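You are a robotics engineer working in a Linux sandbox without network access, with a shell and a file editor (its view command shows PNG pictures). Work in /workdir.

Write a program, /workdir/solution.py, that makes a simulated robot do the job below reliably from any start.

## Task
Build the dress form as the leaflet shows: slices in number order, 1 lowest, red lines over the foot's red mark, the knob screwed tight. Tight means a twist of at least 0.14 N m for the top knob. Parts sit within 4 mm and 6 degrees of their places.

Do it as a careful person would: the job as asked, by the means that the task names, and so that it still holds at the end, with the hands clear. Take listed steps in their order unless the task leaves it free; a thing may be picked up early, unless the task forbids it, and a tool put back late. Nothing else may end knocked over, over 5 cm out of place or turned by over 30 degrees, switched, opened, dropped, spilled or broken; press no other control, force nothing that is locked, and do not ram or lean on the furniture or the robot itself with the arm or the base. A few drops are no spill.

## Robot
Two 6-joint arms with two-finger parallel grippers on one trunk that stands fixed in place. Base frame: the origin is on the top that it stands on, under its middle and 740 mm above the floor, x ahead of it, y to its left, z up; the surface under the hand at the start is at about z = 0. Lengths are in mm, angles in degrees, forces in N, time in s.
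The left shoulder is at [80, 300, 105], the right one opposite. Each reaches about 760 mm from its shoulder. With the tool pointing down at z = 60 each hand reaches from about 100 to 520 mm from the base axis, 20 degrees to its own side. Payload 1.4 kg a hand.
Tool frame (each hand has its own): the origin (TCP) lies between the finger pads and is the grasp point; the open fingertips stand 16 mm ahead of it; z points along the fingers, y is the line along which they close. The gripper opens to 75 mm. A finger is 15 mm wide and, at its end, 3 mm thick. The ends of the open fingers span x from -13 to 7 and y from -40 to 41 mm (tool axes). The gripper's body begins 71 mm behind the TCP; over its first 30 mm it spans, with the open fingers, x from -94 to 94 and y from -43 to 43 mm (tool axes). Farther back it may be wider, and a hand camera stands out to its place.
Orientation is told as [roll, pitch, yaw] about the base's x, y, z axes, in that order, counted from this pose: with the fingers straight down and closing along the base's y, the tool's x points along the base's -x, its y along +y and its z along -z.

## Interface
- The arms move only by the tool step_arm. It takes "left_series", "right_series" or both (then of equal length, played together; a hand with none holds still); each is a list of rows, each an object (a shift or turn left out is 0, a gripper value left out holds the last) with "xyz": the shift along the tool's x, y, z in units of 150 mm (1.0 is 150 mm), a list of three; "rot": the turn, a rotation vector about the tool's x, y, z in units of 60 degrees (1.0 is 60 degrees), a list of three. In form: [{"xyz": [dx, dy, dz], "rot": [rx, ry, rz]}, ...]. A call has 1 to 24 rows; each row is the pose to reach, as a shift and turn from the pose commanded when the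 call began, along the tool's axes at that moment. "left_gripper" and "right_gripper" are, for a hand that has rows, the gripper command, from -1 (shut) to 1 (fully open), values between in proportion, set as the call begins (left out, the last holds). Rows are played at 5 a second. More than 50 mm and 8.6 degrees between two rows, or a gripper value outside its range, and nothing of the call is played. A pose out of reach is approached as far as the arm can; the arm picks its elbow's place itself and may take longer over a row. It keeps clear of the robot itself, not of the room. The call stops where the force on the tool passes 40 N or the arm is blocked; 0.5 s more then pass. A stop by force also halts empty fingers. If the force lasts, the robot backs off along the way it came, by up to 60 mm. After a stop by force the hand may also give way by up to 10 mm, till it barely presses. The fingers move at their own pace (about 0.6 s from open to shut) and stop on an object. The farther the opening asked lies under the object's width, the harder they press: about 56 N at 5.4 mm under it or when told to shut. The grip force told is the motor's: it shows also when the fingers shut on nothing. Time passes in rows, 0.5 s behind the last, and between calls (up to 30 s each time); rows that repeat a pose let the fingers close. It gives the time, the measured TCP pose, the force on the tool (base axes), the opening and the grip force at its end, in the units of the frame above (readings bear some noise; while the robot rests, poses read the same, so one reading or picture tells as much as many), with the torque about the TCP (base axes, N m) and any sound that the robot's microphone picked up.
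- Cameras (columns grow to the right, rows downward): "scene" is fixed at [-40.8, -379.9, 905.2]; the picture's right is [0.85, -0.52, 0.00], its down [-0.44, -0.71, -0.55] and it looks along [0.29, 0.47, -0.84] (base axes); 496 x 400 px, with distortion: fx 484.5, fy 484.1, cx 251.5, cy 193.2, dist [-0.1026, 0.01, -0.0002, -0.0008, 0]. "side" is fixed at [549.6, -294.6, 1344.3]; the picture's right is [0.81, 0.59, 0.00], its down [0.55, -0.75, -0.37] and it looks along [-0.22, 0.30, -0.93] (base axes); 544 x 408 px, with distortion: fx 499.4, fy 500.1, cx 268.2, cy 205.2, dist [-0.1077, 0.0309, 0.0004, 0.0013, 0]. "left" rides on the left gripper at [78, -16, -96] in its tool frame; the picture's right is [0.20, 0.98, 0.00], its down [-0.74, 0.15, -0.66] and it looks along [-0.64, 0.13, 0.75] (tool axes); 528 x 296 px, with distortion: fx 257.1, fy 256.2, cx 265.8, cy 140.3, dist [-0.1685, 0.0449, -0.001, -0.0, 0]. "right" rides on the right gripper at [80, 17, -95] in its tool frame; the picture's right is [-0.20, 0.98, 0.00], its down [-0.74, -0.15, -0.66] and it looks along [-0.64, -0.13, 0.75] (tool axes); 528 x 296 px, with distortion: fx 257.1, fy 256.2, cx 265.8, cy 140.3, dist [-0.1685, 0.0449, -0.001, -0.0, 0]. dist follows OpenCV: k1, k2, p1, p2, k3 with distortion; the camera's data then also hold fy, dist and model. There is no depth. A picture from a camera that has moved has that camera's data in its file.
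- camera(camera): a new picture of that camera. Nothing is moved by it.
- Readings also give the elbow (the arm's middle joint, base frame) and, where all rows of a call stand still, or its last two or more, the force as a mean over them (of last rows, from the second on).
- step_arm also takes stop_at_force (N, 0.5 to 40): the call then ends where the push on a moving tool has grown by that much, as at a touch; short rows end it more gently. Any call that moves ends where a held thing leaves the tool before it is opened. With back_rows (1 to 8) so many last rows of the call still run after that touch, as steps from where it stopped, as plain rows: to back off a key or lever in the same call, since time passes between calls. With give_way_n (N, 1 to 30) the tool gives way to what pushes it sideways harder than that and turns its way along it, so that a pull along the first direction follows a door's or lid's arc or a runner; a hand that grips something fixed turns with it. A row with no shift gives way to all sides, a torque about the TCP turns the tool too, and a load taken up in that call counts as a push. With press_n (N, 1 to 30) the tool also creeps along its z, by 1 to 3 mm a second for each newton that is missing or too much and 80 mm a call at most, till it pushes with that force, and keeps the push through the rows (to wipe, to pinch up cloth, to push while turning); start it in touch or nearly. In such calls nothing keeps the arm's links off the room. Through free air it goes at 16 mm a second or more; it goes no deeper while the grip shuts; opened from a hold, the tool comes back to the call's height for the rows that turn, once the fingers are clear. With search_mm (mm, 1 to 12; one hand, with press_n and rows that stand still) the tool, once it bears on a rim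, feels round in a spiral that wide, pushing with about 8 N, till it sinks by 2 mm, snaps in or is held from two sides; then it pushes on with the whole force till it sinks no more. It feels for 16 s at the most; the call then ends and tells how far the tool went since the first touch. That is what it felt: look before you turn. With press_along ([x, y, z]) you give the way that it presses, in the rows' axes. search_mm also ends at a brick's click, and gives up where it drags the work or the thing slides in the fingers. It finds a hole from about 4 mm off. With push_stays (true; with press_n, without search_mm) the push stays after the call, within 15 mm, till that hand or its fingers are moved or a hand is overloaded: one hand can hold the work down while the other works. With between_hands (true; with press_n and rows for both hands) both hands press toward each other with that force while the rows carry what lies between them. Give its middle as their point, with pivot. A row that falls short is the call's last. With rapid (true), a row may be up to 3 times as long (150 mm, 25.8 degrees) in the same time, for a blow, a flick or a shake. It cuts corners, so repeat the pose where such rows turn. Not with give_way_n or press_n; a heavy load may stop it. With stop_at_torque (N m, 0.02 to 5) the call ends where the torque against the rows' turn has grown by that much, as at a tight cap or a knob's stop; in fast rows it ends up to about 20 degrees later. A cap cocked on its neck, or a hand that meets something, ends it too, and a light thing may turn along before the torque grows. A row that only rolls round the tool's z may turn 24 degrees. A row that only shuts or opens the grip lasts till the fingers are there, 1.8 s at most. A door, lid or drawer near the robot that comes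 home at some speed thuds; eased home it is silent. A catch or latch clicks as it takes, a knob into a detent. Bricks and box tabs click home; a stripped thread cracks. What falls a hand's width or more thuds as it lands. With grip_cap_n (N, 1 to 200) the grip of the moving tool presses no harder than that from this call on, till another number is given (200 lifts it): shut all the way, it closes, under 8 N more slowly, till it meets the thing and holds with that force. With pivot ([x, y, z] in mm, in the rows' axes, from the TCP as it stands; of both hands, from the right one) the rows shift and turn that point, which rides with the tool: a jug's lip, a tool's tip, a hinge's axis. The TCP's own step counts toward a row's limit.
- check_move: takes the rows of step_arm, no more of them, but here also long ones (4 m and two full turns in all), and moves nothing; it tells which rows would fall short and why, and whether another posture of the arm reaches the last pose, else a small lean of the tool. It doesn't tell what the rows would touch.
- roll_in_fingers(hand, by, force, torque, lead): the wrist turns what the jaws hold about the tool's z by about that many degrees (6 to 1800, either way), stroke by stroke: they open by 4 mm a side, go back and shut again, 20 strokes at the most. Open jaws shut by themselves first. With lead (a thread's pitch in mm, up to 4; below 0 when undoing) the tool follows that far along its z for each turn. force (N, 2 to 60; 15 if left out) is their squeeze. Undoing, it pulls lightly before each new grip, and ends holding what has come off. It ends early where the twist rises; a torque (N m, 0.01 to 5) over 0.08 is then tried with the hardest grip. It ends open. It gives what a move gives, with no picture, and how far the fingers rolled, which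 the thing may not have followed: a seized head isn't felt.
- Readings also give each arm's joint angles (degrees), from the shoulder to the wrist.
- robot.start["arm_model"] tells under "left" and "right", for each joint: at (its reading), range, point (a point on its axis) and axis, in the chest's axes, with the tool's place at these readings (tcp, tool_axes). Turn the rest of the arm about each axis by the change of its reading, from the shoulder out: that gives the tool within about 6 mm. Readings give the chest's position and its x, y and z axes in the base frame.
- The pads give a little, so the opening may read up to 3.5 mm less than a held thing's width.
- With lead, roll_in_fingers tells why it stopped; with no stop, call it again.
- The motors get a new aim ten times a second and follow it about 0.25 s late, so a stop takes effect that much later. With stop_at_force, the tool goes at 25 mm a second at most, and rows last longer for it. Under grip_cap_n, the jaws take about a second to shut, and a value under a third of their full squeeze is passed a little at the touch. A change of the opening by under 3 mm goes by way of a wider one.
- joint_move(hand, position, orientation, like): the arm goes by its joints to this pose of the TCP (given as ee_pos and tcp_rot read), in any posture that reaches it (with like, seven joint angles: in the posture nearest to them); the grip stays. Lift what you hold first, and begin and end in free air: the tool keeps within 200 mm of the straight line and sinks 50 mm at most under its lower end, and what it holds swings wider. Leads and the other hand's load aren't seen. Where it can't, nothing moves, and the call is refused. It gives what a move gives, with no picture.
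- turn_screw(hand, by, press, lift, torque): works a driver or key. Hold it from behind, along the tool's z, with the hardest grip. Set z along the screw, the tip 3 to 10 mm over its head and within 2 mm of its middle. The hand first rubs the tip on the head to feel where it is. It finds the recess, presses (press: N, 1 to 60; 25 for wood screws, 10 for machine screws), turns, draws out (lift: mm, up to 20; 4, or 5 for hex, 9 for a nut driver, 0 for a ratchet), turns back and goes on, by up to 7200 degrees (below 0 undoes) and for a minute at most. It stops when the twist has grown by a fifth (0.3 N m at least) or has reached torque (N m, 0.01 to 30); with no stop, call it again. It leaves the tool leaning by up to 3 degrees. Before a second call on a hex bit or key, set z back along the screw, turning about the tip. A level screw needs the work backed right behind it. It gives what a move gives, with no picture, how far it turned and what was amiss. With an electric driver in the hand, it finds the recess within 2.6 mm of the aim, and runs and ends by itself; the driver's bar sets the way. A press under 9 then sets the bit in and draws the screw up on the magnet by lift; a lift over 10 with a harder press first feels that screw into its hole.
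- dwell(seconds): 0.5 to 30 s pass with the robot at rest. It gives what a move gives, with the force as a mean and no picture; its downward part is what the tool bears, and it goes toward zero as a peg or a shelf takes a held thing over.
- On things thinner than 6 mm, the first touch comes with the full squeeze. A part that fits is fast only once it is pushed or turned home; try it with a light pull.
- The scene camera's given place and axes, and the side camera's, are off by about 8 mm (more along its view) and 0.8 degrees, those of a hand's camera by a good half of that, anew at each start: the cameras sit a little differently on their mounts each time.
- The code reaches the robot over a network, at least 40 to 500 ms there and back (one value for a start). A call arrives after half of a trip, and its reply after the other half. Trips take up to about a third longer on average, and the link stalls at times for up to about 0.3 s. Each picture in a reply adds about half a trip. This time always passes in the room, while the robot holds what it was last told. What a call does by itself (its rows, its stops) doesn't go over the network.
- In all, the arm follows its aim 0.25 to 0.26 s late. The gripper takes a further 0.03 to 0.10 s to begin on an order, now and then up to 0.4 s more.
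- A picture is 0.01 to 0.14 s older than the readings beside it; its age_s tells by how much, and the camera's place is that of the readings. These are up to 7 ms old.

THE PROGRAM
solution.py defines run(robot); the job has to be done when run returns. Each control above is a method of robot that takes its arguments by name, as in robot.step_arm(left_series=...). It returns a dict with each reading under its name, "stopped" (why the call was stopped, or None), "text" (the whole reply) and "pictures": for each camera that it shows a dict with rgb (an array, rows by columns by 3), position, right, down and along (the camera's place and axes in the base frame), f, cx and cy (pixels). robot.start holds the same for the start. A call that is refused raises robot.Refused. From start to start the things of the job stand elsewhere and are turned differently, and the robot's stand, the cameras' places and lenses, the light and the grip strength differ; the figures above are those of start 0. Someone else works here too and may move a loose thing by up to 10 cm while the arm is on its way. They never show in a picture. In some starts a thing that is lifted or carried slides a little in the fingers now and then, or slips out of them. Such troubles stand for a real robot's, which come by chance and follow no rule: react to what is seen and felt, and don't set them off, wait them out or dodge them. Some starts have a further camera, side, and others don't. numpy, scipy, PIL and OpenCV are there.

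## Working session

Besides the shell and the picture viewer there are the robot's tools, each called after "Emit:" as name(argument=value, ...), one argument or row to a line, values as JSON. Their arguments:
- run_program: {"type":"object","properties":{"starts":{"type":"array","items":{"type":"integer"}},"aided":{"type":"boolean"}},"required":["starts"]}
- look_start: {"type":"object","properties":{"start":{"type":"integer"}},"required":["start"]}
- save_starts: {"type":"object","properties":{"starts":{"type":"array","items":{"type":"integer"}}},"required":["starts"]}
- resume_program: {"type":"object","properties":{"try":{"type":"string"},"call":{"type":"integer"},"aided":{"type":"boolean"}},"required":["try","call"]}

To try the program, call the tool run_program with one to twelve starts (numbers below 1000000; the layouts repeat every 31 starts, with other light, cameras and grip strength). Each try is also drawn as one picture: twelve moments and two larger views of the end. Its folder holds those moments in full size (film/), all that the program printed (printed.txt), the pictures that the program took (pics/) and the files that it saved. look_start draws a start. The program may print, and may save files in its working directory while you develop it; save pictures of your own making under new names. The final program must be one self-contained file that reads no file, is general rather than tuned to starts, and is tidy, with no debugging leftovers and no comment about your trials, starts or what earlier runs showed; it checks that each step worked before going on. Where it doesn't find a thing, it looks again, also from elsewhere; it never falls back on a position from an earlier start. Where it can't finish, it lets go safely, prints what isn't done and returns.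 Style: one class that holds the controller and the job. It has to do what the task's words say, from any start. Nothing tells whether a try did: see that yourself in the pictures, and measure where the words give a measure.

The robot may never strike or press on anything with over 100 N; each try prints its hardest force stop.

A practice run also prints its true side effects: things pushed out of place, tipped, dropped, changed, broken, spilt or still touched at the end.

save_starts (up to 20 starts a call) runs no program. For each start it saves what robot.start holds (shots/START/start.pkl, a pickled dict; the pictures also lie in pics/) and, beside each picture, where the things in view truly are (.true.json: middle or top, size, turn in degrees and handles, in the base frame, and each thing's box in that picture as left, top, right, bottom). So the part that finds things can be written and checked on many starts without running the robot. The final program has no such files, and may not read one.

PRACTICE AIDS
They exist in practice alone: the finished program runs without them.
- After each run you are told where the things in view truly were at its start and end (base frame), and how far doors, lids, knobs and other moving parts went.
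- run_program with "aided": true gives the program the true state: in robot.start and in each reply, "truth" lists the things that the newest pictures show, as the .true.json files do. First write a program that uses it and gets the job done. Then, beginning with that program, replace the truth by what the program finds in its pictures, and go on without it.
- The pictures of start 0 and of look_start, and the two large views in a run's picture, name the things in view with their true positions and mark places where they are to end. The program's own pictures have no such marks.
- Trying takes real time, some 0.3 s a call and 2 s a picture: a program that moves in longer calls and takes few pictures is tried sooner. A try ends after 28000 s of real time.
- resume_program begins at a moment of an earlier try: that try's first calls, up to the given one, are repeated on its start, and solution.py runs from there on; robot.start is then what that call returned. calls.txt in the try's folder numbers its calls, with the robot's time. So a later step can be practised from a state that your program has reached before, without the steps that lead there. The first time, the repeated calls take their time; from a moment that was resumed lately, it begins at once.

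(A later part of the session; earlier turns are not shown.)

```bash
cd /workdir; ls; wc -l src/*
```

```text
ba.py
base.py
bexp.py
build.py
c1.py
c2.py
c3.py
c4.py
cal0.pkl
cal0.py
calx.py
cam.py
cov.py
d1.py
d2.py
d3.py
dbg.py
dev.py
ed.py
exp.py
fri.py
fri2.py
fri3.py
g1.py
g2.py
g3.py
g4.py
gat.py
k0.py
k1.py
k2.py
kin.py
lay.py
laydraw.py
lg.py
log.pkl
mock.py
mont.py
pics
runs
s1.py
shots
solution.py
src
start0
t1.py
t10.py
t11.py
t12.py
t13.py
t14.py
t15.py
t16.py
t17.py
t18.py
t2.py
t3.py
t4.py
t5.py
t6.py
t7.py
t8.py
t9.py
v
  110 src/a_head.py
   66 src/ab_parts.py
  127 src/b_shapes.py
  294 src/c_arm.py
  233 src/d_see.py
  257 src/e_find.py
  175 src/f_plan.py
  424 src/g_job.py
 1686 total
```

```bash
cd /workdir; cat src/a_head* src/ab_parts* src/b_shapes*
```

```text
"""Builds the dress form: stem, hem plate, slices 1 to 9, neck and collar go on the rod, then the knob.

Lengths are in mm and angles in degrees. The arms' readings are some millimetres and degrees off, so
a Kalman filter learns each arm's errors, together with the places of the parts, from the edges that
the hand cameras see. All planning is done in that corrected frame.
"""
import contextlib
import itertools
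from types import SimpleNamespace

import cv2
import numpy as np
from scipy import ndimage
from scipy.spatial import cKDTree
from scipy.spatial.transform import Rotation

SIDE = {"left": 1, "right": -1}
JOINT_LOW = np.array([-148., -88, 2, -88, 2, -118])
JOINT_HIGH = np.array([173., 118, 175, 88, 178, 118])
FINGERS_DOWN = np.diag([-1., 1, -1])
WRIST_TO_TCP = np.array([44, 0, 166.3])
UP = np.array([0., 0, 1])
FULL_OPEN = 75.0
ROOM_CORNER, ROOM_SIZE, ROOM_CELL = np.array([-96., -600, 0]), np.array([864, 1504, 400]), 8

# Joint angles that keep an arm out of the way, and those from which its camera overlooks the table.
PARKED = np.array([-60., -5, 70, 60, 90, 0])
SURVEY = np.array([
    [45, -10, 85, 76, 60, 100], [25, 5, 69, 76, 45, 95], [0, -12, 93, 76, 45, 105], [-25, 5, 73, 76, 40, 100],
    [-50, -10, 88, 76, 45, 95], [-75, 10, 68, 76, 40, 100], [-60, -5, 83, 76, 135, -105],
    [-40, 10, 65, 76, 135, -100], [-15, -10, 88, 76, 135, -100], [10, 5, 69, 76, 140, -95],
    [35, -5, 83, 76, 135, -105], [55, 10, 66, 76, 135, -100]], float)

# Spread of an arm's unknown errors, in the order of the filter's state.
ARM_ERRORS = np.concatenate([
    [0.8, 0.8, 0.8, 3.5, 3.5, 3.5],         # joint offsets
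    [4.0, 4.0, 4.0, 0.5, 0.5, 0.5],         # camera mount: shift, turn
    [5.0, 5.0, 5.0, 0.7, 1.0, 0.01],        # arm base: shift, turn
    [0.01, 0.1, 0.1, 1.0, 1.0, 1.0],        # sag per N m of gravity load
    [0.12, 0.05, 0.05, 0.05, 0.05, 0.1],    # play, to the side of the last motion
    [0.01, 0.05, 0.05, 0.15, 0.15, 0.15],   # play, to the side of the gravity load
    [0.06, 0.05, 0.05, 0.1, 0.1, 0.1],      # what is left over, which holds only near one posture
])

# The hand as balls in the tool frame: x, y, z, radius. The fingers' y counts from the pad outward.
FINGER_BALLS = np.array([[4.5, 1, 13.5, 3], [-2.5, 1, 13.5, 3], [4.5, 0.5, 5, 4], [-7, 0.5, 5, 4], [3, 0.5, -5, 6],
                         [-13, 0.5, -5, 6], [0, 1.5, -18, 9], [-19, 1.5, -18, 9], [-3, 5, -36, 13], [-25, 5, -36, 13],
                         [-5, 10, -56, 16], [-32, 10, -56, 16], [-58, 10, -64, 14]])
BODY_BALLS = np.array([[x, y, -78, 19] for x in (-7, -36, -65) for y in (-30, 0, 30)]
                      + [[-84, 0, -92, 19]] + [[-44, 0, z, 35] for z in (-110, -140, -170, -200)], float)
CAMERA_BALLS = np.array([[5, -6, -121, 11], [25, -9, -120, 11], [45, -12, -119, 11], [65, -15, -117, 11],
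                         [91, -18, -110, 20]], float)

# The arms' bases and the camera pole as upright cylinders: x, y, radius, height.
ROBOT_POSTS = [(60, 300, 55, 150), (60, -300, 55, 150), (0, 0, 52, 50), (0, 0, 44, 68), (0, 0, 32, 125), (-3, 0, 26, 1000)]


class Trouble(Exception):
    """A step did not work."""


def rot(axis, angle):
    """Rotation matrices about x, y or z (axis 0, 1 or 2) for an array of angles."""
    angle = np.radians(angle)
    i, j = (axis + 1) % 3, (axis + 2) % 3
    matrix = np.zeros(np.shape(angle) + (3, 3))
    matrix[..., axis, axis] = 1
    matrix[..., i, i] = matrix[..., j, j] = np.cos(angle)
    matrix[..., j, i] = np.sin(angle)
    matrix[..., i, j] = -np.sin(angle)
    return matrix


def from_rotvec(vector):
    return Rotation.from_rotvec(vector, degrees=True).as_matrix()


def to_rotvec(matrix):
    return Rotation.from_matrix(matrix).as_rotvec(degrees=True)


def apply(matrix, vector):
    return (matrix @ np.asarray(vector, float)[..., None])[..., 0]


def inverse(matrix):
    return np.swapaxes(matrix, -1, -2)


def wrap(angle):
    return (angle + 180) % 360 - 180


def length(vector):
    return np.linalg.norm(vector, axis=-1)


def unit(vector):
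    return vector / (length(vector)[..., None] + 1e-12)


def bearing(vector):
    return np.degrees(np.arctan2(vector[..., 1], vector[..., 0]))


def hand_axes(heading, tilt):
    """Tool axes with a level closing line and the fingers tilted from straight down toward the heading."""
    return rot(2, heading) @ rot(1, -np.asarray(tilt)) @ FINGERS_DOWN




SLICES = [f"slice {number}" for number in range(1, 10)]
PARTS = ["stem", "hem plate"] + SLICES + ["neck", "collar", "knob"]
THINGS = ["foot"] + PARTS

# Turned things: radius and height along the outline, from the lower rim to the top's hole or middle.
PROFILES = {
    "foot": [(52, 0), (53.3, 8), (52.7, 12.2), (19.8, 13), (17, 20), (0.1, 20)],
    "stem": [(16, 0), (16, 4), (11.7, 9.2), (13, 15.8), (11.8, 24.9), (15.6, 25.9), (16, 32), (5.8, 32)],
    "hem plate": [(26.5, 0), (26.6, 9), (5.9, 9)],
    "neck": [(12.9, 0), (13.1, 18), (5.8, 18)],
    "collar": [(14.6, 0), (14.7, 9), (6, 9)],
    "knob": [(11.5, 0), (12.7, 17.5), (11, 20.4), (3.7, 25.9), (0.1, 27)],
}
# The rod: half width and height of its square shaft and lead-in, then radius and height of its round stud.
SHAFT = [(4, 20), (4, 234), (2.5, 240)]
STUD = [(2.5, 240.5), (2.5, 249.7)]
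ROD_TOP = 250.0
KNOB_REST = 247.5
FOOT_MARK = [(-9.7, -27.6, 13.3), (9.7, -27.6, 13.3), (0, -51.2, 13.3)]

# The torso at every half slice, from below: half length, depth to the red line's side, depth behind.
TORSO = np.array([
    (40.9, 25.4, 27.5), (42.5, 26.7, 28.8), (43.1, 27.1, 29.7), (42.2, 27.1, 28.6), (41.2, 26.5, 28.4),
    (38.3, 25.2, 25.5), (35.1, 24.0, 23.1), (31.7, 21.8, 20.8), (29.5, 20.8, 19.7), (30.3, 21.5, 19.7),
    (31.4, 23.0, 20.7), (33.2, 26.7, 22.0), (35.5, 30.0, 22.6), (37.1, 29.0, 23.4), (38.5, 28.0, 24.3),
    (41.5, 24.2, 23.2), (43.6, 20.3, 22.3), (38.3, 17.6, 19.6), (25.2, 15.6, 16.9)])
TORSO_ROUNDNESS = 2.4
SLICE_HEIGHT = 17.0
SLICE_HOLE = 4.3

# The pen strokes of the numbers 1 to 9, which stand on both ends of a slice's top.
NUMBERS = [
    [[(-4.7, 5.2), (-0.2, 6.8), (-0.2, -6.3)], [(-4.3, -6.3), (4.5, -6.3)]],
    [[(-4.8, 3.3), (-3.8, 5.7), (-0.4, 6.7), (2.9, 5.7), (3.8, 3), (2.6, 0.5), (-3.2, -3.7), (-4.8, -6.3),
      (4.2, -6.3)]],
    [[(-4.3, 4), (-3.2, 6.2), (-0.2, 6.8), (2.8, 6), (3.8, 3.7), (2.3, 1.2), (-1, 0.5), (2.7, -0.2), (4.2, -2.8),
      (3, -5.5), (-0.2, -6.3), (-3.3, -5.7), (-4.7, -3.3)]],
    [[(2.2, -6.3), (2.2, 6.8), (-4.8, -3), (4.8, -3)]],
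    [[(3.7, 6.7), (-3.5, 6.7), (-4, 0.5), (0, 1.7), (3.2, 0.3), (4.3, -2.5), (3, -5.5), (-0.2, -6.3), (-3.2, -5.7),
      (-4.5, -3.8)]],
    [[(0.2, 3.3), (-1.8, 4.7), (-4.1, 3.5), (-5.1, -0.2), (-4.1, -3.5), (-2, -4.5), (0, -3.5), (0.7, -1.3),
      (-0.1, 0.7), (-2, 1.3), (-4.6, -0.2)], [(4, -3.8), (4, -4.3)]],
    [[(-4.5, 6.7), (4.3, 6.7), (1, 1.2), (-1, -3.3), (-1.5, -6.3)]],
    [[(0, 0.5), (3, 1.3), (4, 3.7), (3, 6), (0, 6.7), (-3, 6), (-4, 3.7), (-3, 1.3), (3.2, -0.5), (4.3, -3.2),
      (3.2, -5.8), (0, -6.5), (-3.2, -5.8), (-4.3, -3.2), (-3.2, -0.5), (0, 0.5)]],
    [[(0.3, 0.3), (-2.5, -1.3), (-4.7, -0.5), (-5.3, 1.7), (-4.5, 3.8), (-2.5, 4.7), (-0.3, 3.7), (0.5, 0.3),
      (-0.3, -3.2), (-2.5, -4.3), (-4.8, -3.2)], [(3.7, -3.5), (3.7, -4)]],
]

# A finger's sections along the tool's z: z, x of the near and the far side, inner and outer y of the near side.
FINGER = np.array([(-60, 8.5, -52, 1.4, 24), (-55.1, 8.6, -45.5, 2, 24), (-13.7, 8.7, -25.8, 0.2, 6.7),
                   (14.1, 7.6, -5.3, -0.1, 2.3)])

# Grips: how far over a part's base the fingertips end, the way in, and the tilts from straight down to try.
TIP_HEIGHTS = {"stem": 8.0, "hem plate": 1.0, "collar": 1.0}
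FOOT_GRIP_HEIGHT = 215.0
FOOT_LIFT = 42.0
ROD_OPENING = 48.0
APPROACH = 60.0
ROD_TILTS = np.array([32., 35, 38, 41, 44])
ROD_TRIES = [(0, 0), (2, 0), (-2, 0), (0, 2), (0, -2), (4, 0), (-4, 0), (0, 0)]
KNOB_STEP = 7.0
KNOB_TWIST = 0.2     # N m beyond the idle reading, well over the 0.14 that count as tight
TABLE_TILTS = np.array([-28., -18, -9, 0, 10, 20, 28, 35, 42])


class DressFormBuilder:
    """Finds the parts, plans the arms' moves and builds the dress form."""

    def __init__(self, robot):
        self.robot = robot
        self.reading = dict(robot.start)
        self.random = np.random.default_rng(0)
        self.way = {hand: np.zeros(6) for hand in SIDE}
        self.aim = {hand: self.joints(hand) for hand in SIDE}
        self.aim_lost = set()
        self.shapes = self.make_shapes()
        self.patterns = self.make_patterns()
        self.held = {hand: None for hand in SIDE}
        self.stacked = []
        self.known = set()
        self.first_scores = {}
        self.builder = self.table = self.room = self.first_places = None
        self.start_filter()

    # ---------------------------------------------------------------- shapes

    @staticmethod
    def mesh(rings, marks=()):
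        """Faces and edges of a body given by counter-clockwise rings from below, and the edges of its marks.

        An edge has two ends, two normals, and a kind: smooth (0), sharp (1) or dark on its left (2).
        The spans tell where the pads meet the body, for every 5 degrees of the hand's heading.
        """
        steps = np.ceil(length(np.diff(rings, axis=0)).max(1) / 4).astype(int)
        rings = np.concatenate([rings[:1] * [0, 0, 1]] + [np.linspace(low, high, count, endpoint=False)
                                                          for low, high, count in zip(rings, rings[1:], steps)]
                               + [rings[-1:], rings[-1:] * 0 + rings[-1].mean(0) - 0.01 * UP])
        ahead = np.roll(rings, -1, 1)
        faces = np.stack([rings[:-1], ahead[:-1], ahead[1:], rings[1:]], 2)
        normals = unit(np.cross(faces[:, :, 2] - faces[:, :, 0], faces[:, :, 3] - faces[:, :, 1]))
        edges = np.concatenate([np.stack([rings[1:-1], ahead[1:-1], normals[:-1], normals[1:]], 2),
                                np.stack([rings[1:-2], rings[2:-1], np.roll(normals, 1, 1)[1:-1], normals[1:-1]], 2)])
        kinds = ((edges[:, :, 2] * edges[:, :, 3]).sum(-1) < 0.7).astype(int)
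        kinds[len(rings) - 3] = 1
        drawn = [np.stack([mark, np.roll(mark, -1, 0), 0 * mark + UP, 0 * mark + UP], 1) for mark in marks]
        turned = rings.reshape(-1, 3) @ rot(2, np.arange(0, 360, 5))
        across = turned[..., 1] * (np.abs(turned[..., 0]) < 8)
        return SimpleNamespace(faces=faces.reshape(-1, 4, 3), normals=normals.reshape(-1, 3),
                               spans=np.c_[across.min(1), across.max(1)],
                               edges=np.concatenate([edges.reshape(-1, 4, 3)] + drawn),
                               kinds=np.concatenate([kinds.ravel(), np.full(sum(map(len, marks)), 2)]),
                               height=rings[..., 2].max(), radius=length(rings[..., :2]).max())

    @staticmethod
    def torso_ring(size):
        angle = np.radians(np.arange(0, 360, 6))
        circle = np.stack([np.cos(angle), np.sin(angle)], -1)
        oval = circle / ((np.abs(circle) ** TORSO_ROUNDNESS).sum(-1, keepdims=True)) ** (1 / TORSO_ROUNDNESS)
        return oval * np.where(oval < 0, size[:2], size[::2])

    @staticmethod
    def ink(number):
        """The marks on a slice's top at 10 pixels a mm, y growing with the row: 1 black, 2 red."""
        half_length, front, _ = TORSO[2 * number]
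        image = np.zeros((1001, 1001), np.uint8)
        for end, stroke in itertools.product((-1, 1), NUMBERS[number - 1]):
            line = 500 + 10 * (np.array(stroke) + [end * (half_length + SLICE_HOLE) / 2, 0])
            cv2.polylines(image, [np.round(line).astype(np.int32)], False, 1, 15 if number in (6, 9) else 20)
        hole = round(10 * SLICE_HOLE)
        image[500 - hole:501 + hole, 500 - hole:501 + hole] = 1
        image[500 - round(10 * front):410, 487:514] = 2
        return image

    def make_shapes(self):
        def level(ring, height):
            return np.c_[ring, np.full(len(ring), height)]

        shapes = {}
        for name, profile in PROFILES.items():
            circle = rot(2, np.arange(0, 360, 5 if name == "foot" else 10))[:, :2, 0]
            corners = np.array(FOOT_MARK, float)
            marks = [np.linspace(corners, np.roll(corners, -1, 0), 17)[1:-1].swapaxes(0, 1).reshape(-1, 3)]
            shapes[name] = self.mesh(np.array([level(radius * circle, z) for radius, z in profile]),
                                     marks if name == "foot" else ())
        for number, name in enumerate(SLICES, 1):
            sizes = np.vander(np.linspace(0, 2, 5), 3) @ np.polyfit(range(3), TORSO[2 * number - 2:2 * number + 1], 2)
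            rings = [level(self.torso_ring(size), z) for size, z in zip(sizes, np.linspace(0, SLICE_HEIGHT, 5))]
            outlines = cv2.findContours(self.ink(number), cv2.RETR_LIST, cv2.CHAIN_APPROX_NONE)[0]
            marks = [level(outline[::-14, 0] / 10 - 50, SLICE_HEIGHT) for outline in outlines]
            shapes[name] = self.mesh(np.array(rings + [rings[-1] * [0.05, 0.05, 1]]), marks)
            shapes[name].kinds[length(shapes[name].edges[:, 0, :2]) < 3] = 0
        circle = rot(2, np.arange(15, 360, 30))[:, :2, 0]
        square = circle / np.abs(circle).max(1, keepdims=True)
        shapes["rod"] = self.mesh(np.array([level(half * square, z - ROD_TOP) for half, z in SHAFT]
                                           + [level(radius * circle, z - ROD_TOP) for radius, z in STUD]))
        heights = shapes["rod"].edges[:, :2, 2] + ROD_TOP
        shapes["rod"].kinds[heights.max(1) > SHAFT[1][1]] = 0
        shapes["rod"].kinds[np.isclose(heights, SHAFT[1][1]).all(1)] = 1
        for side in (1, -1):
            shapes["finger", side] = self.mesh(np.array([
                level(np.array([(near, inner), (near, outer), (far, outer), (far, 0)])[::side] * [1, side], z)
                for z, near, far, inner, outer in FINGER]))
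            shapes["finger", side].kinds[:] = 0
        return shapes

    @staticmethod
    def markings(colour):
        """Fine detail in brightness and in redness, from a view from above at 1.5 mm a pixel."""
        tone = np.log(colour + 0.08)
        tone = np.dstack([tone[..., 1], 1.5 * (tone[..., 0] - tone[..., 1])])
        return np.tanh(8 * (cv2.GaussianBlur(tone, (0, 0), 0.5) - cv2.GaussianBlur(tone, (0, 0), 2)))

    def make_patterns(self):
        """Each slice's markings at every 5 degrees of yaw, and the weight of each pixel."""
        patterns, weights = [], []
        for number in range(1, 10):
            top, counted = (cv2.fillPoly(np.zeros((1001, 1001), np.uint8),
                                         [np.int32(500.5 + 10 * self.torso_ring(size))], 1)
                            for size in (TORSO[2 * number], np.maximum(TORSO[2 * number], [34, 19, 19]) - 2))
            colours = np.float32([(0.72, 0.62, 0.48), (0.9, 0.8, 0.62), (0.25, 0.22, 0.18), (0.8, 0.2, 0.15)])
            image = cv2.GaussianBlur(np.dstack([colours[top + self.ink(number)], counted]), (0, 0), 11)
            for yaw in range(0, 360, 5):
                turn = 15 * rot(2, -yaw)[:2, :2]
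                small = cv2.warpAffine(image, np.c_[turn, 500 - turn @ [32, 32]], (65, 65),
                                       flags=cv2.WARP_INVERSE_MAP, borderMode=cv2.BORDER_REPLICATE)
                weights.append(np.repeat(small[..., 3].ravel(), 2))
                pattern = self.markings(small[..., :3]).ravel()
                patterns.append(pattern * weights[-1] / np.sqrt(pattern ** 2 @ weights[-1]))
        return np.array(patterns), np.array(weights)
```

```bash
cd /workdir; cat src/c_arm*
```

```text
    # ---------------------------------------------------------------- kinematics

    @staticmethod
    def chain(hand, q):
        """Nominal TCP, tool axes, joint centres (shoulder to wrist) and wrist link axes at joint angles q."""
        side = SIDE[hand]
        plane = rot(2, -side * q[..., 0])
        shoulder = np.array([60, 300 * side, 105]) + apply(plane, [20, 0, 0])
        elbow = shoulder + apply(plane @ rot(1, q[..., 1]), [0, 0, 264])
        fourth = elbow + apply(plane @ rot(1, q[..., 1] + q[..., 2] - 90), [245, 0, 60])
        link = plane @ rot(1, q[..., 1] + q[..., 2] + q[..., 3] - 180)
        wrist = fourth + apply(link, [0, 0, -74])
        axes = link @ rot(0, side * (q[..., 4] - 90)) @ rot(2, side * q[..., 5]) @ FINGERS_DOWN
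        return wrist + apply(axes, WRIST_TO_TCP), axes, (shoulder, elbow, fourth, wrist), link

    @staticmethod
    def nominal_joints(hand, point, axes):
        """Joint angles of the nominal arm for a pose; a pose too far away gets an elbow beyond its range."""
        side = SIDE[hand]
        wrist = point - apply(axes, WRIST_TO_TCP) - [60, 300 * side, 105]
        plane = bearing(wrist)
        turn = rot(2, -plane) @ axes @ FINGERS_DOWN
        pitch = np.arctan2(turn[..., 0, 2], turn[..., 2, 2])
        out = length(wrist[..., :2]) - 20 + 74 * np.sin(pitch)
        up = wrist[..., 2] + 74 * np.cos(pitch)
        span = np.hypot(out, up)
        upper = np.arctan2(out, up) - np.arccos(np.clip((span ** 2 + 6071) / (528 * span), -1, 1))
        fore = np.degrees(np.arctan2(60, 245) - np.arctan2(up - 264 * np.cos(upper), out - 264 * np.sin(upper)))
        upper = np.degrees(upper)
        return np.stack([-side * plane, upper, wrap(fore - upper) + 90 - 90 * (span > 513),
                         wrap(np.degrees(pitch) - fore + 90),
                         90 + side * np.degrees(np.arcsin(np.clip(-turn[..., 1, 2], -1, 1))),
                         side * np.degrees(np.arctan2(turn[..., 1, 0], turn[..., 1, 1]))], -1)

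    def gravity_load(self, hand, q):
        """Rough torque of the arm's own weight about each joint, in N m."""
        side = SIDE[hand]
        point, axes, (shoulder, elbow, fourth, wrist), link = self.chain(hand, q)
        masses = [(1.4, (shoulder + elbow) / 2), (1.0, (elbow + fourth) / 2), (0.45, fourth), (0.4, wrist),
                  (0.9, point + apply(axes, [-35, 0, -90]))]
        joints = [(shoulder, link[..., 1], 0), (elbow, link[..., 1], 1), (fourth, link[..., 1], 3),
                  (wrist, side * link[..., 0], 4), (wrist, -side * axes[..., 2], 4)]
        loads = [np.zeros(q.shape[:-1])]
        for centre, axis, first in joints:
            lever = sum(mass * (place - centre) for mass, place in masses[first:])
            loads.append(9.81e-3 * (lever[..., 0] * axis[..., 1] - lever[..., 1] * axis[..., 0]))
        return np.stack(loads, -1)

    def joint_errors(self, hand, q, errors, way=0):
        load = self.gravity_load(hand, q)
        return (errors[..., :6] + errors[..., 18:24] * load + errors[..., 24:30] * way
                + errors[..., 30:36] * np.tanh(load / 0.1) + errors[..., 36:42])

    def true_chain(self, hand, q, errors=None, way=0):
        """Like chain, but where the arm truly is when its joints read q."""
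        errors = self.errors(hand) if errors is None else errors
        point, axes, centres, link = self.chain(hand, q + self.joint_errors(hand, q, errors, way))
        base, lean = np.array([60, 300 * SIDE[hand], 0]), from_rotvec(errors[..., 15:18])
        point, *centres = [base + errors[..., 12:15] + apply(lean, p - base) for p in (point, *centres)]
        return point, lean @ axes, centres, lean @ link

    def joints_for(self, hand, point, axes):
        """The joint readings at which the tool truly has this pose."""
        errors = self.errors(hand)
        base, lean = np.array([60, 300 * SIDE[hand], 0]), from_rotvec(errors[15:18])
        q = self.nominal_joints(hand, base + apply(lean.T, point - base - errors[12:15]), lean.T @ axes)
        return q - self.joint_errors(hand, q - errors[:6], errors)

    def joint_room(self, hand, q):
        """Degrees left to the nearest limit, of the readings or of the true angles."""
        true = q + self.joint_errors(hand, q, self.errors(hand))
        return np.minimum(np.minimum(q, true) - JOINT_LOW, JOINT_HIGH - np.maximum(q, true)).min(-1)

    def read_pose(self, hand):
        turn = Rotation.from_euler("xyz", self.reading[hand + "_tcp_rot"], degrees=True).as_matrix()
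        return np.array(self.reading[hand + "_ee_pos"], float), turn @ FINGERS_DOWN

    def joints(self, hand):
        """The joint readings, worked out from the finer pose reading unless the arm is in another posture."""
        told = np.delete(self.reading[hand + "_joint angles"], 2)
        q = self.nominal_joints(hand, *self.read_pose(hand))
        return q if np.abs(q - told).max() < 2 else told

    def pose(self, hand):
        return self.true_chain(hand, self.joints(hand), way=self.way[hand])[:2]

    def opening(self, hand):
        return self.reading[hand + "_grip_width"]

    # ---------------------------------------------------------------- clearance and routes

    def balls(self, hand, q, opening, load=None):
        """Centres and radii of balls round the arm: fingers and load first, then hand, wrist and links."""
        point, axes, (shoulder, elbow, fourth, wrist), link = self.true_chain(hand, q)
        finger = FINGER_BALLS + [0, opening / 2, 0, 0]
        local = [finger, finger * [1, -1, 1, 1], CAMERA_BALLS * [1, SIDE[hand], 1, 1], BODY_BALLS]
        local = np.vstack(local if load is None else [load] + local)
        links = [(wrist + apply(link, [55, 0, 0]), 40), (fourth + apply(link, [55, 0, -30]), 38), (fourth, 48)]
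        links += [(elbow + (fourth - elbow) * part, 42) for part in (0.8, 0.6, 0.4, 0.2)]
        links += [(shoulder + (elbow - shoulder) * part, 60 if part == 1 else 42) for part in (1, 0.8, 0.6, 0.4, 0.2)]
        centres = np.concatenate([point[..., None, :] + local[:, :3] @ inverse(axes),
                                  np.stack([centre for centre, _ in links], -2)], -2)
        return centres, np.concatenate([local[:, 3], [radius for _, radius in links]])

    def clearance(self, hand, q, opening, load=None, skip=(), low=False, other_at=None):
        """Least gap between the arm and all else. With low, fingertips and load may come down to the table."""
        centres, radii = self.balls(hand, q, opening, load)
        tips = np.arange(len(radii)) < 2 * len(FINGER_BALLS) + (0 if load is None else len(load))
        gap = centres[..., 2] - radii + 100 * (low & tips)
        posts = self.posts(skip)
        across = np.maximum(length(centres[..., None, :2] - posts[:, :2]) - posts[:, 2], 0)
        above = np.maximum(centres[..., None, 2] - posts[:, 3], 0)
        to_posts = np.hypot(across, above) - radii[:, None]
        to_posts[..., -9:, 0 if hand == "left" else 1] = np.inf
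        gap = np.minimum(gap, to_posts.min(-1))
        cells = np.moveaxis((centres - ROOM_CORNER) / ROOM_CELL, -1, 0)
        gap = np.minimum(gap, ndimage.map_coordinates(self.room, cells, order=1, mode="nearest") - radii)
        other = self.other(hand)
        far, far_radii = self.balls(other, self.joints(other) if other_at is None else other_at, FULL_OPEN)
        big = far_radii > 18
        to_other = (length(centres[..., None, :] - far[big]) - far_radii[big]).min(-1) - radii - 25
        to_self = (length(centres[..., :-9, None, :] - centres[..., None, -5:, :]) - radii[-5:]).min(-1) - radii[:-9]
        # The wrist has to stay out in front of the base's axis, where the posture is unique.
        wrist = self.chain(hand, q)[2][3] - [60, 300 * SIDE[hand], 0]
        out = apply(rot(2, SIDE[hand] * q[..., 0]), wrist)[..., 0]
        return np.min([gap.min(-1), to_other.min(-1), to_self.min(-1) - 5, out - 40], 0)

    def margin(self, hand, points, axes, opening, skip=()):
        """The least room, in mm or half degrees, along paths of poses (the last axis), the other arm parked."""
        q = self.joints_for(hand, points, axes)
        margin = np.array(2 * self.joint_room(hand, q).min(-1) - 2)
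        within = margin > -2
        reached = q[within]
        gaps = [self.clearance(hand, reached[first:first + 200], opening, None, skip, True, PARKED).min(-1)
                for first in range(0, len(reached), 200)]
        margin[within] = np.minimum(margin[within], np.concatenate(gaps + [[]]))
        return margin - 100 * ~within

    def route(self, hand, goal, opening, load=None):
        """Joint-space corners of a free way to the goal, found by two random trees; None if there is none."""
        start = self.joints(hand)
        gaps = self.clearance(hand, np.array([start, goal]), opening, load)
        weight = np.array([7, 8, 6, 4, 3.5, 2.2])

        def free(a, b):
            path = np.linspace(a, b, int(length((b - a) * weight) / 12) + 2)
            wanted = np.minimum(gaps[0] - 2 + 0.15 * length((path - start) * weight),
                                gaps[1] - 2 + 0.15 * length((path - goal) * weight))
            return bool((self.clearance(hand, path, opening, load) > np.minimum(wanted, 22)).all())

        if free(start, goal):
            return [goal]
        trees = [[[start]], [[goal]]]
        for attempt in range(1500):
            grown, met = trees[attempt % 2], trees[1 - attempt % 2]
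            aim = start + (goal - start) * self.random.random() + self.random.normal(0, [20, 25, 25, 30, 25, 30])
            aim = np.clip(aim, JOINT_LOW + 12, JOINT_HIGH - 12)
            branch = min(grown, key=lambda way: length((way[-1] - aim) * weight))
            aim = branch[-1] + (aim - branch[-1]) * min(1, 250 / length((aim - branch[-1]) * weight))
            if not free(branch[-1], aim):
                continue
            grown.append(branch + [aim])
            partner = min(met, key=lambda way: length((way[-1] - aim) * weight))
            if free(aim, partner[-1]):
                corners = (grown[-1] + partner[::-1])[::1 - 2 * (attempt % 2)]
                short, at = [], 0
                while at < len(corners) - 1:
                    at = next(k for k in range(len(corners) - 1, at, -1) if k == at + 1 or free(corners[at], corners[k]))
                    short.append(corners[at])
                return short
        return None

    # ---------------------------------------------------------------- moving

    def note(self, reply):
        """Takes in a reply's readings and keeps track of the way that each joint last turned."""
        before = {hand: self.joints(hand) for hand in SIDE}
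        self.reading.update(reply)
        for hand in SIDE:
            self.way[hand] = np.clip(self.way[hand] + (self.joints(hand) - before[hand]) / 0.12, -1, 1)
        return reply

    def play(self, hand, path, opening=None, **options):
        """Commands joint readings, one a row. Tells whether the arm got to the end without a stop."""
        path = np.atleast_2d(path)
        for first in range(0, len(path), 24):
            part = path[first:first + 24]
            here, here_axes = self.chain(hand, self.aim[hand])[:2]
            points, axes = self.chain(hand, part)[:2]
            rows = [{"xyz": (shift / 150).tolist(), "rot": (turn / 60).tolist()}
                    for shift, turn in zip((points - here) @ here_axes, to_rotvec(here_axes.T @ axes))]
            grip = {} if opening is None else {hand + "_gripper": float(np.clip(opening / 37.5 - 1, -1, 1))}
            reply = self.note(self.robot.step_arm(**{hand + "_series": rows}, **grip, **options))
            if reply["stopped"] or any("out of reach" in key for key in reply):
                self.aim[hand] = self.joints(hand)
                self.aim_lost.add(hand)
                return False
            self.aim[hand] = part[-1]
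            if len(part) > 1:
                last_step = part[-1] - part[-2]
                self.way[hand] = np.where(np.abs(last_step) > 0.3, np.sign(last_step), self.way[hand])
        return True

    def rows_between(self, hand, start, goal, stride):
        """Joint readings from start to goal, the tool moving by at most stride and 7 degrees a row."""
        fine = np.linspace(start, goal, 30)
        points, axes = self.chain(hand, fine)[:2]
        turns = length(to_rotvec(inverse(axes[:-1]) @ axes[1:]))
        count = 29 * max(length(np.diff(points, axis=0)).max() / stride, turns.max() / 7, np.abs(goal - start).max() / 290)
        return np.linspace(start, goal, int(count) + 2)[1:]

    def travel(self, hand, goal, opening=None):
        """Goes to joint readings through free air."""
        for _ in range(3):
            load = self.load_balls(hand)
            corners = self.route(hand, goal, max(self.opening(hand), opening or 0), load)
            if corners is None:
                self.rise(hand, self.pose(hand)[0][2] + 30)
                continue
            corners = [self.aim[hand]] + corners
            path = [self.rows_between(hand, a, b, 42 if load is None else 30) for a, b in zip(corners, corners[1:])]
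            arrived = self.play(hand, np.vstack(path), opening)
            self.feel_load(hand)
            if arrived:
                if hand in self.aim_lost:
                    self.renew_aim(hand)
                return
        raise Trouble(f"the {hand} arm found no free way")

    def renew_aim(self, hand):
        """After a stop the commanded pose is known only roughly; a joint move sets it outright."""
        point, axes = self.chain(hand, self.aim[hand])[:2]
        angles = Rotation.from_matrix(axes @ FINGERS_DOWN).as_euler("xyz", degrees=True)
        with contextlib.suppress(self.robot.Refused):
            self.note(self.robot.joint_move(hand=hand, position=point.tolist(), orientation=angles.tolist(),
                                            like=list(self.reading[hand + "_joint angles"])))
            self.aim_lost.discard(hand)

    def slide(self, hand, point, axes=None, stride=15, lag=0.6):
        """Moves the tool along a straight line, the command leading each joint by its lag, up to so many degrees."""
        here, here_axes = self.pose(hand)
        turn = np.zeros(3) if axes is None else to_rotvec(here_axes.T @ axes)
        count = int(max(length(point - here) / stride, length(turn) / 5)) + 1
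        parts = np.arange(count + 1)[:, None] / count
        path = self.joints_for(hand, here + parts * (point - here), here_axes @ from_rotvec(parts * turn))
        path += self.joints(hand) - path[0]
        if self.joint_room(hand, path[1:]).min() < -1.5:
            raise Trouble(f"a pose is out of the {hand} arm's reach")
        step = path[-1] - path[max(count - 3, 0)]
        lead = np.clip(self.aim[hand] - path[0], -lag, lag)
        lead += np.clip(step / 0.7, -1, 1) * np.clip(0.15 - np.sign(step) * lead, 0, 0.35)
        first = self.rows_between(hand, self.aim[hand], path[1] + lead, 40)
        arrived = self.play(hand, np.vstack([first, path[2:] + lead, path[-1] + lead]))
        self.feel_load(hand)
        if not arrived:
            raise Trouble(f"the {hand} arm was stopped")

    def settle(self, hand, point, axes, within=0.7, lag=1.0):
        """Corrects the pose until friction leaves no more than a small error."""
        for _ in range(4):
            here, here_axes = self.pose(hand)
            if length(point - here) < within and length(to_rotvec(here_axes.T @ axes)) < 0.8:
                break
            self.slide(hand, point, axes, lag=lag)

    def grip(self, hand, opening, force=200):
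        """Sets the fingers, the arm at rest, and waits for them."""
        self.play(hand, [self.aim[hand]] * (4 if force == 200 else 6), opening, grip_cap_n=force)

    def rise(self, hand, height):
        """Lifts the tool straight up, tilting it outward no more than the arm needs."""
        here, axes = self.pose(hand)
        radial = rot(2, self.radial(hand, here))
        leans = radial @ rot(1, -np.arange(70.0)) @ radial.T @ axes
        path = [self.aim[hand]]
        for z in np.linspace(here[2], height, int((height - here[2]) / 12) + 2)[1:]:
            q = self.joints_for(hand, np.r_[here[:2], z], leans)
            goal = q[np.argmax(np.minimum(self.joint_room(hand, q), np.clip((z - here[2] - 30) / 10, 0.5, 10)))]
            path.extend(self.rows_between(hand, path[-1], goal, 30))
        self.play(hand, path[1:])
        self.feel_load(hand)

    def use(self, hand):
        """Gets the other arm out of this one's way."""
        if length(self.aim[self.other(hand)] - PARKED) > 3:
            self.travel(self.other(hand), PARKED)

    @staticmethod
    def radial(hand, point):
        return bearing(point[..., :2] - [60, 300 * SIDE[hand]])

    @staticmethod
    def other(hand):
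        return "left" if hand == "right" else "right"
```

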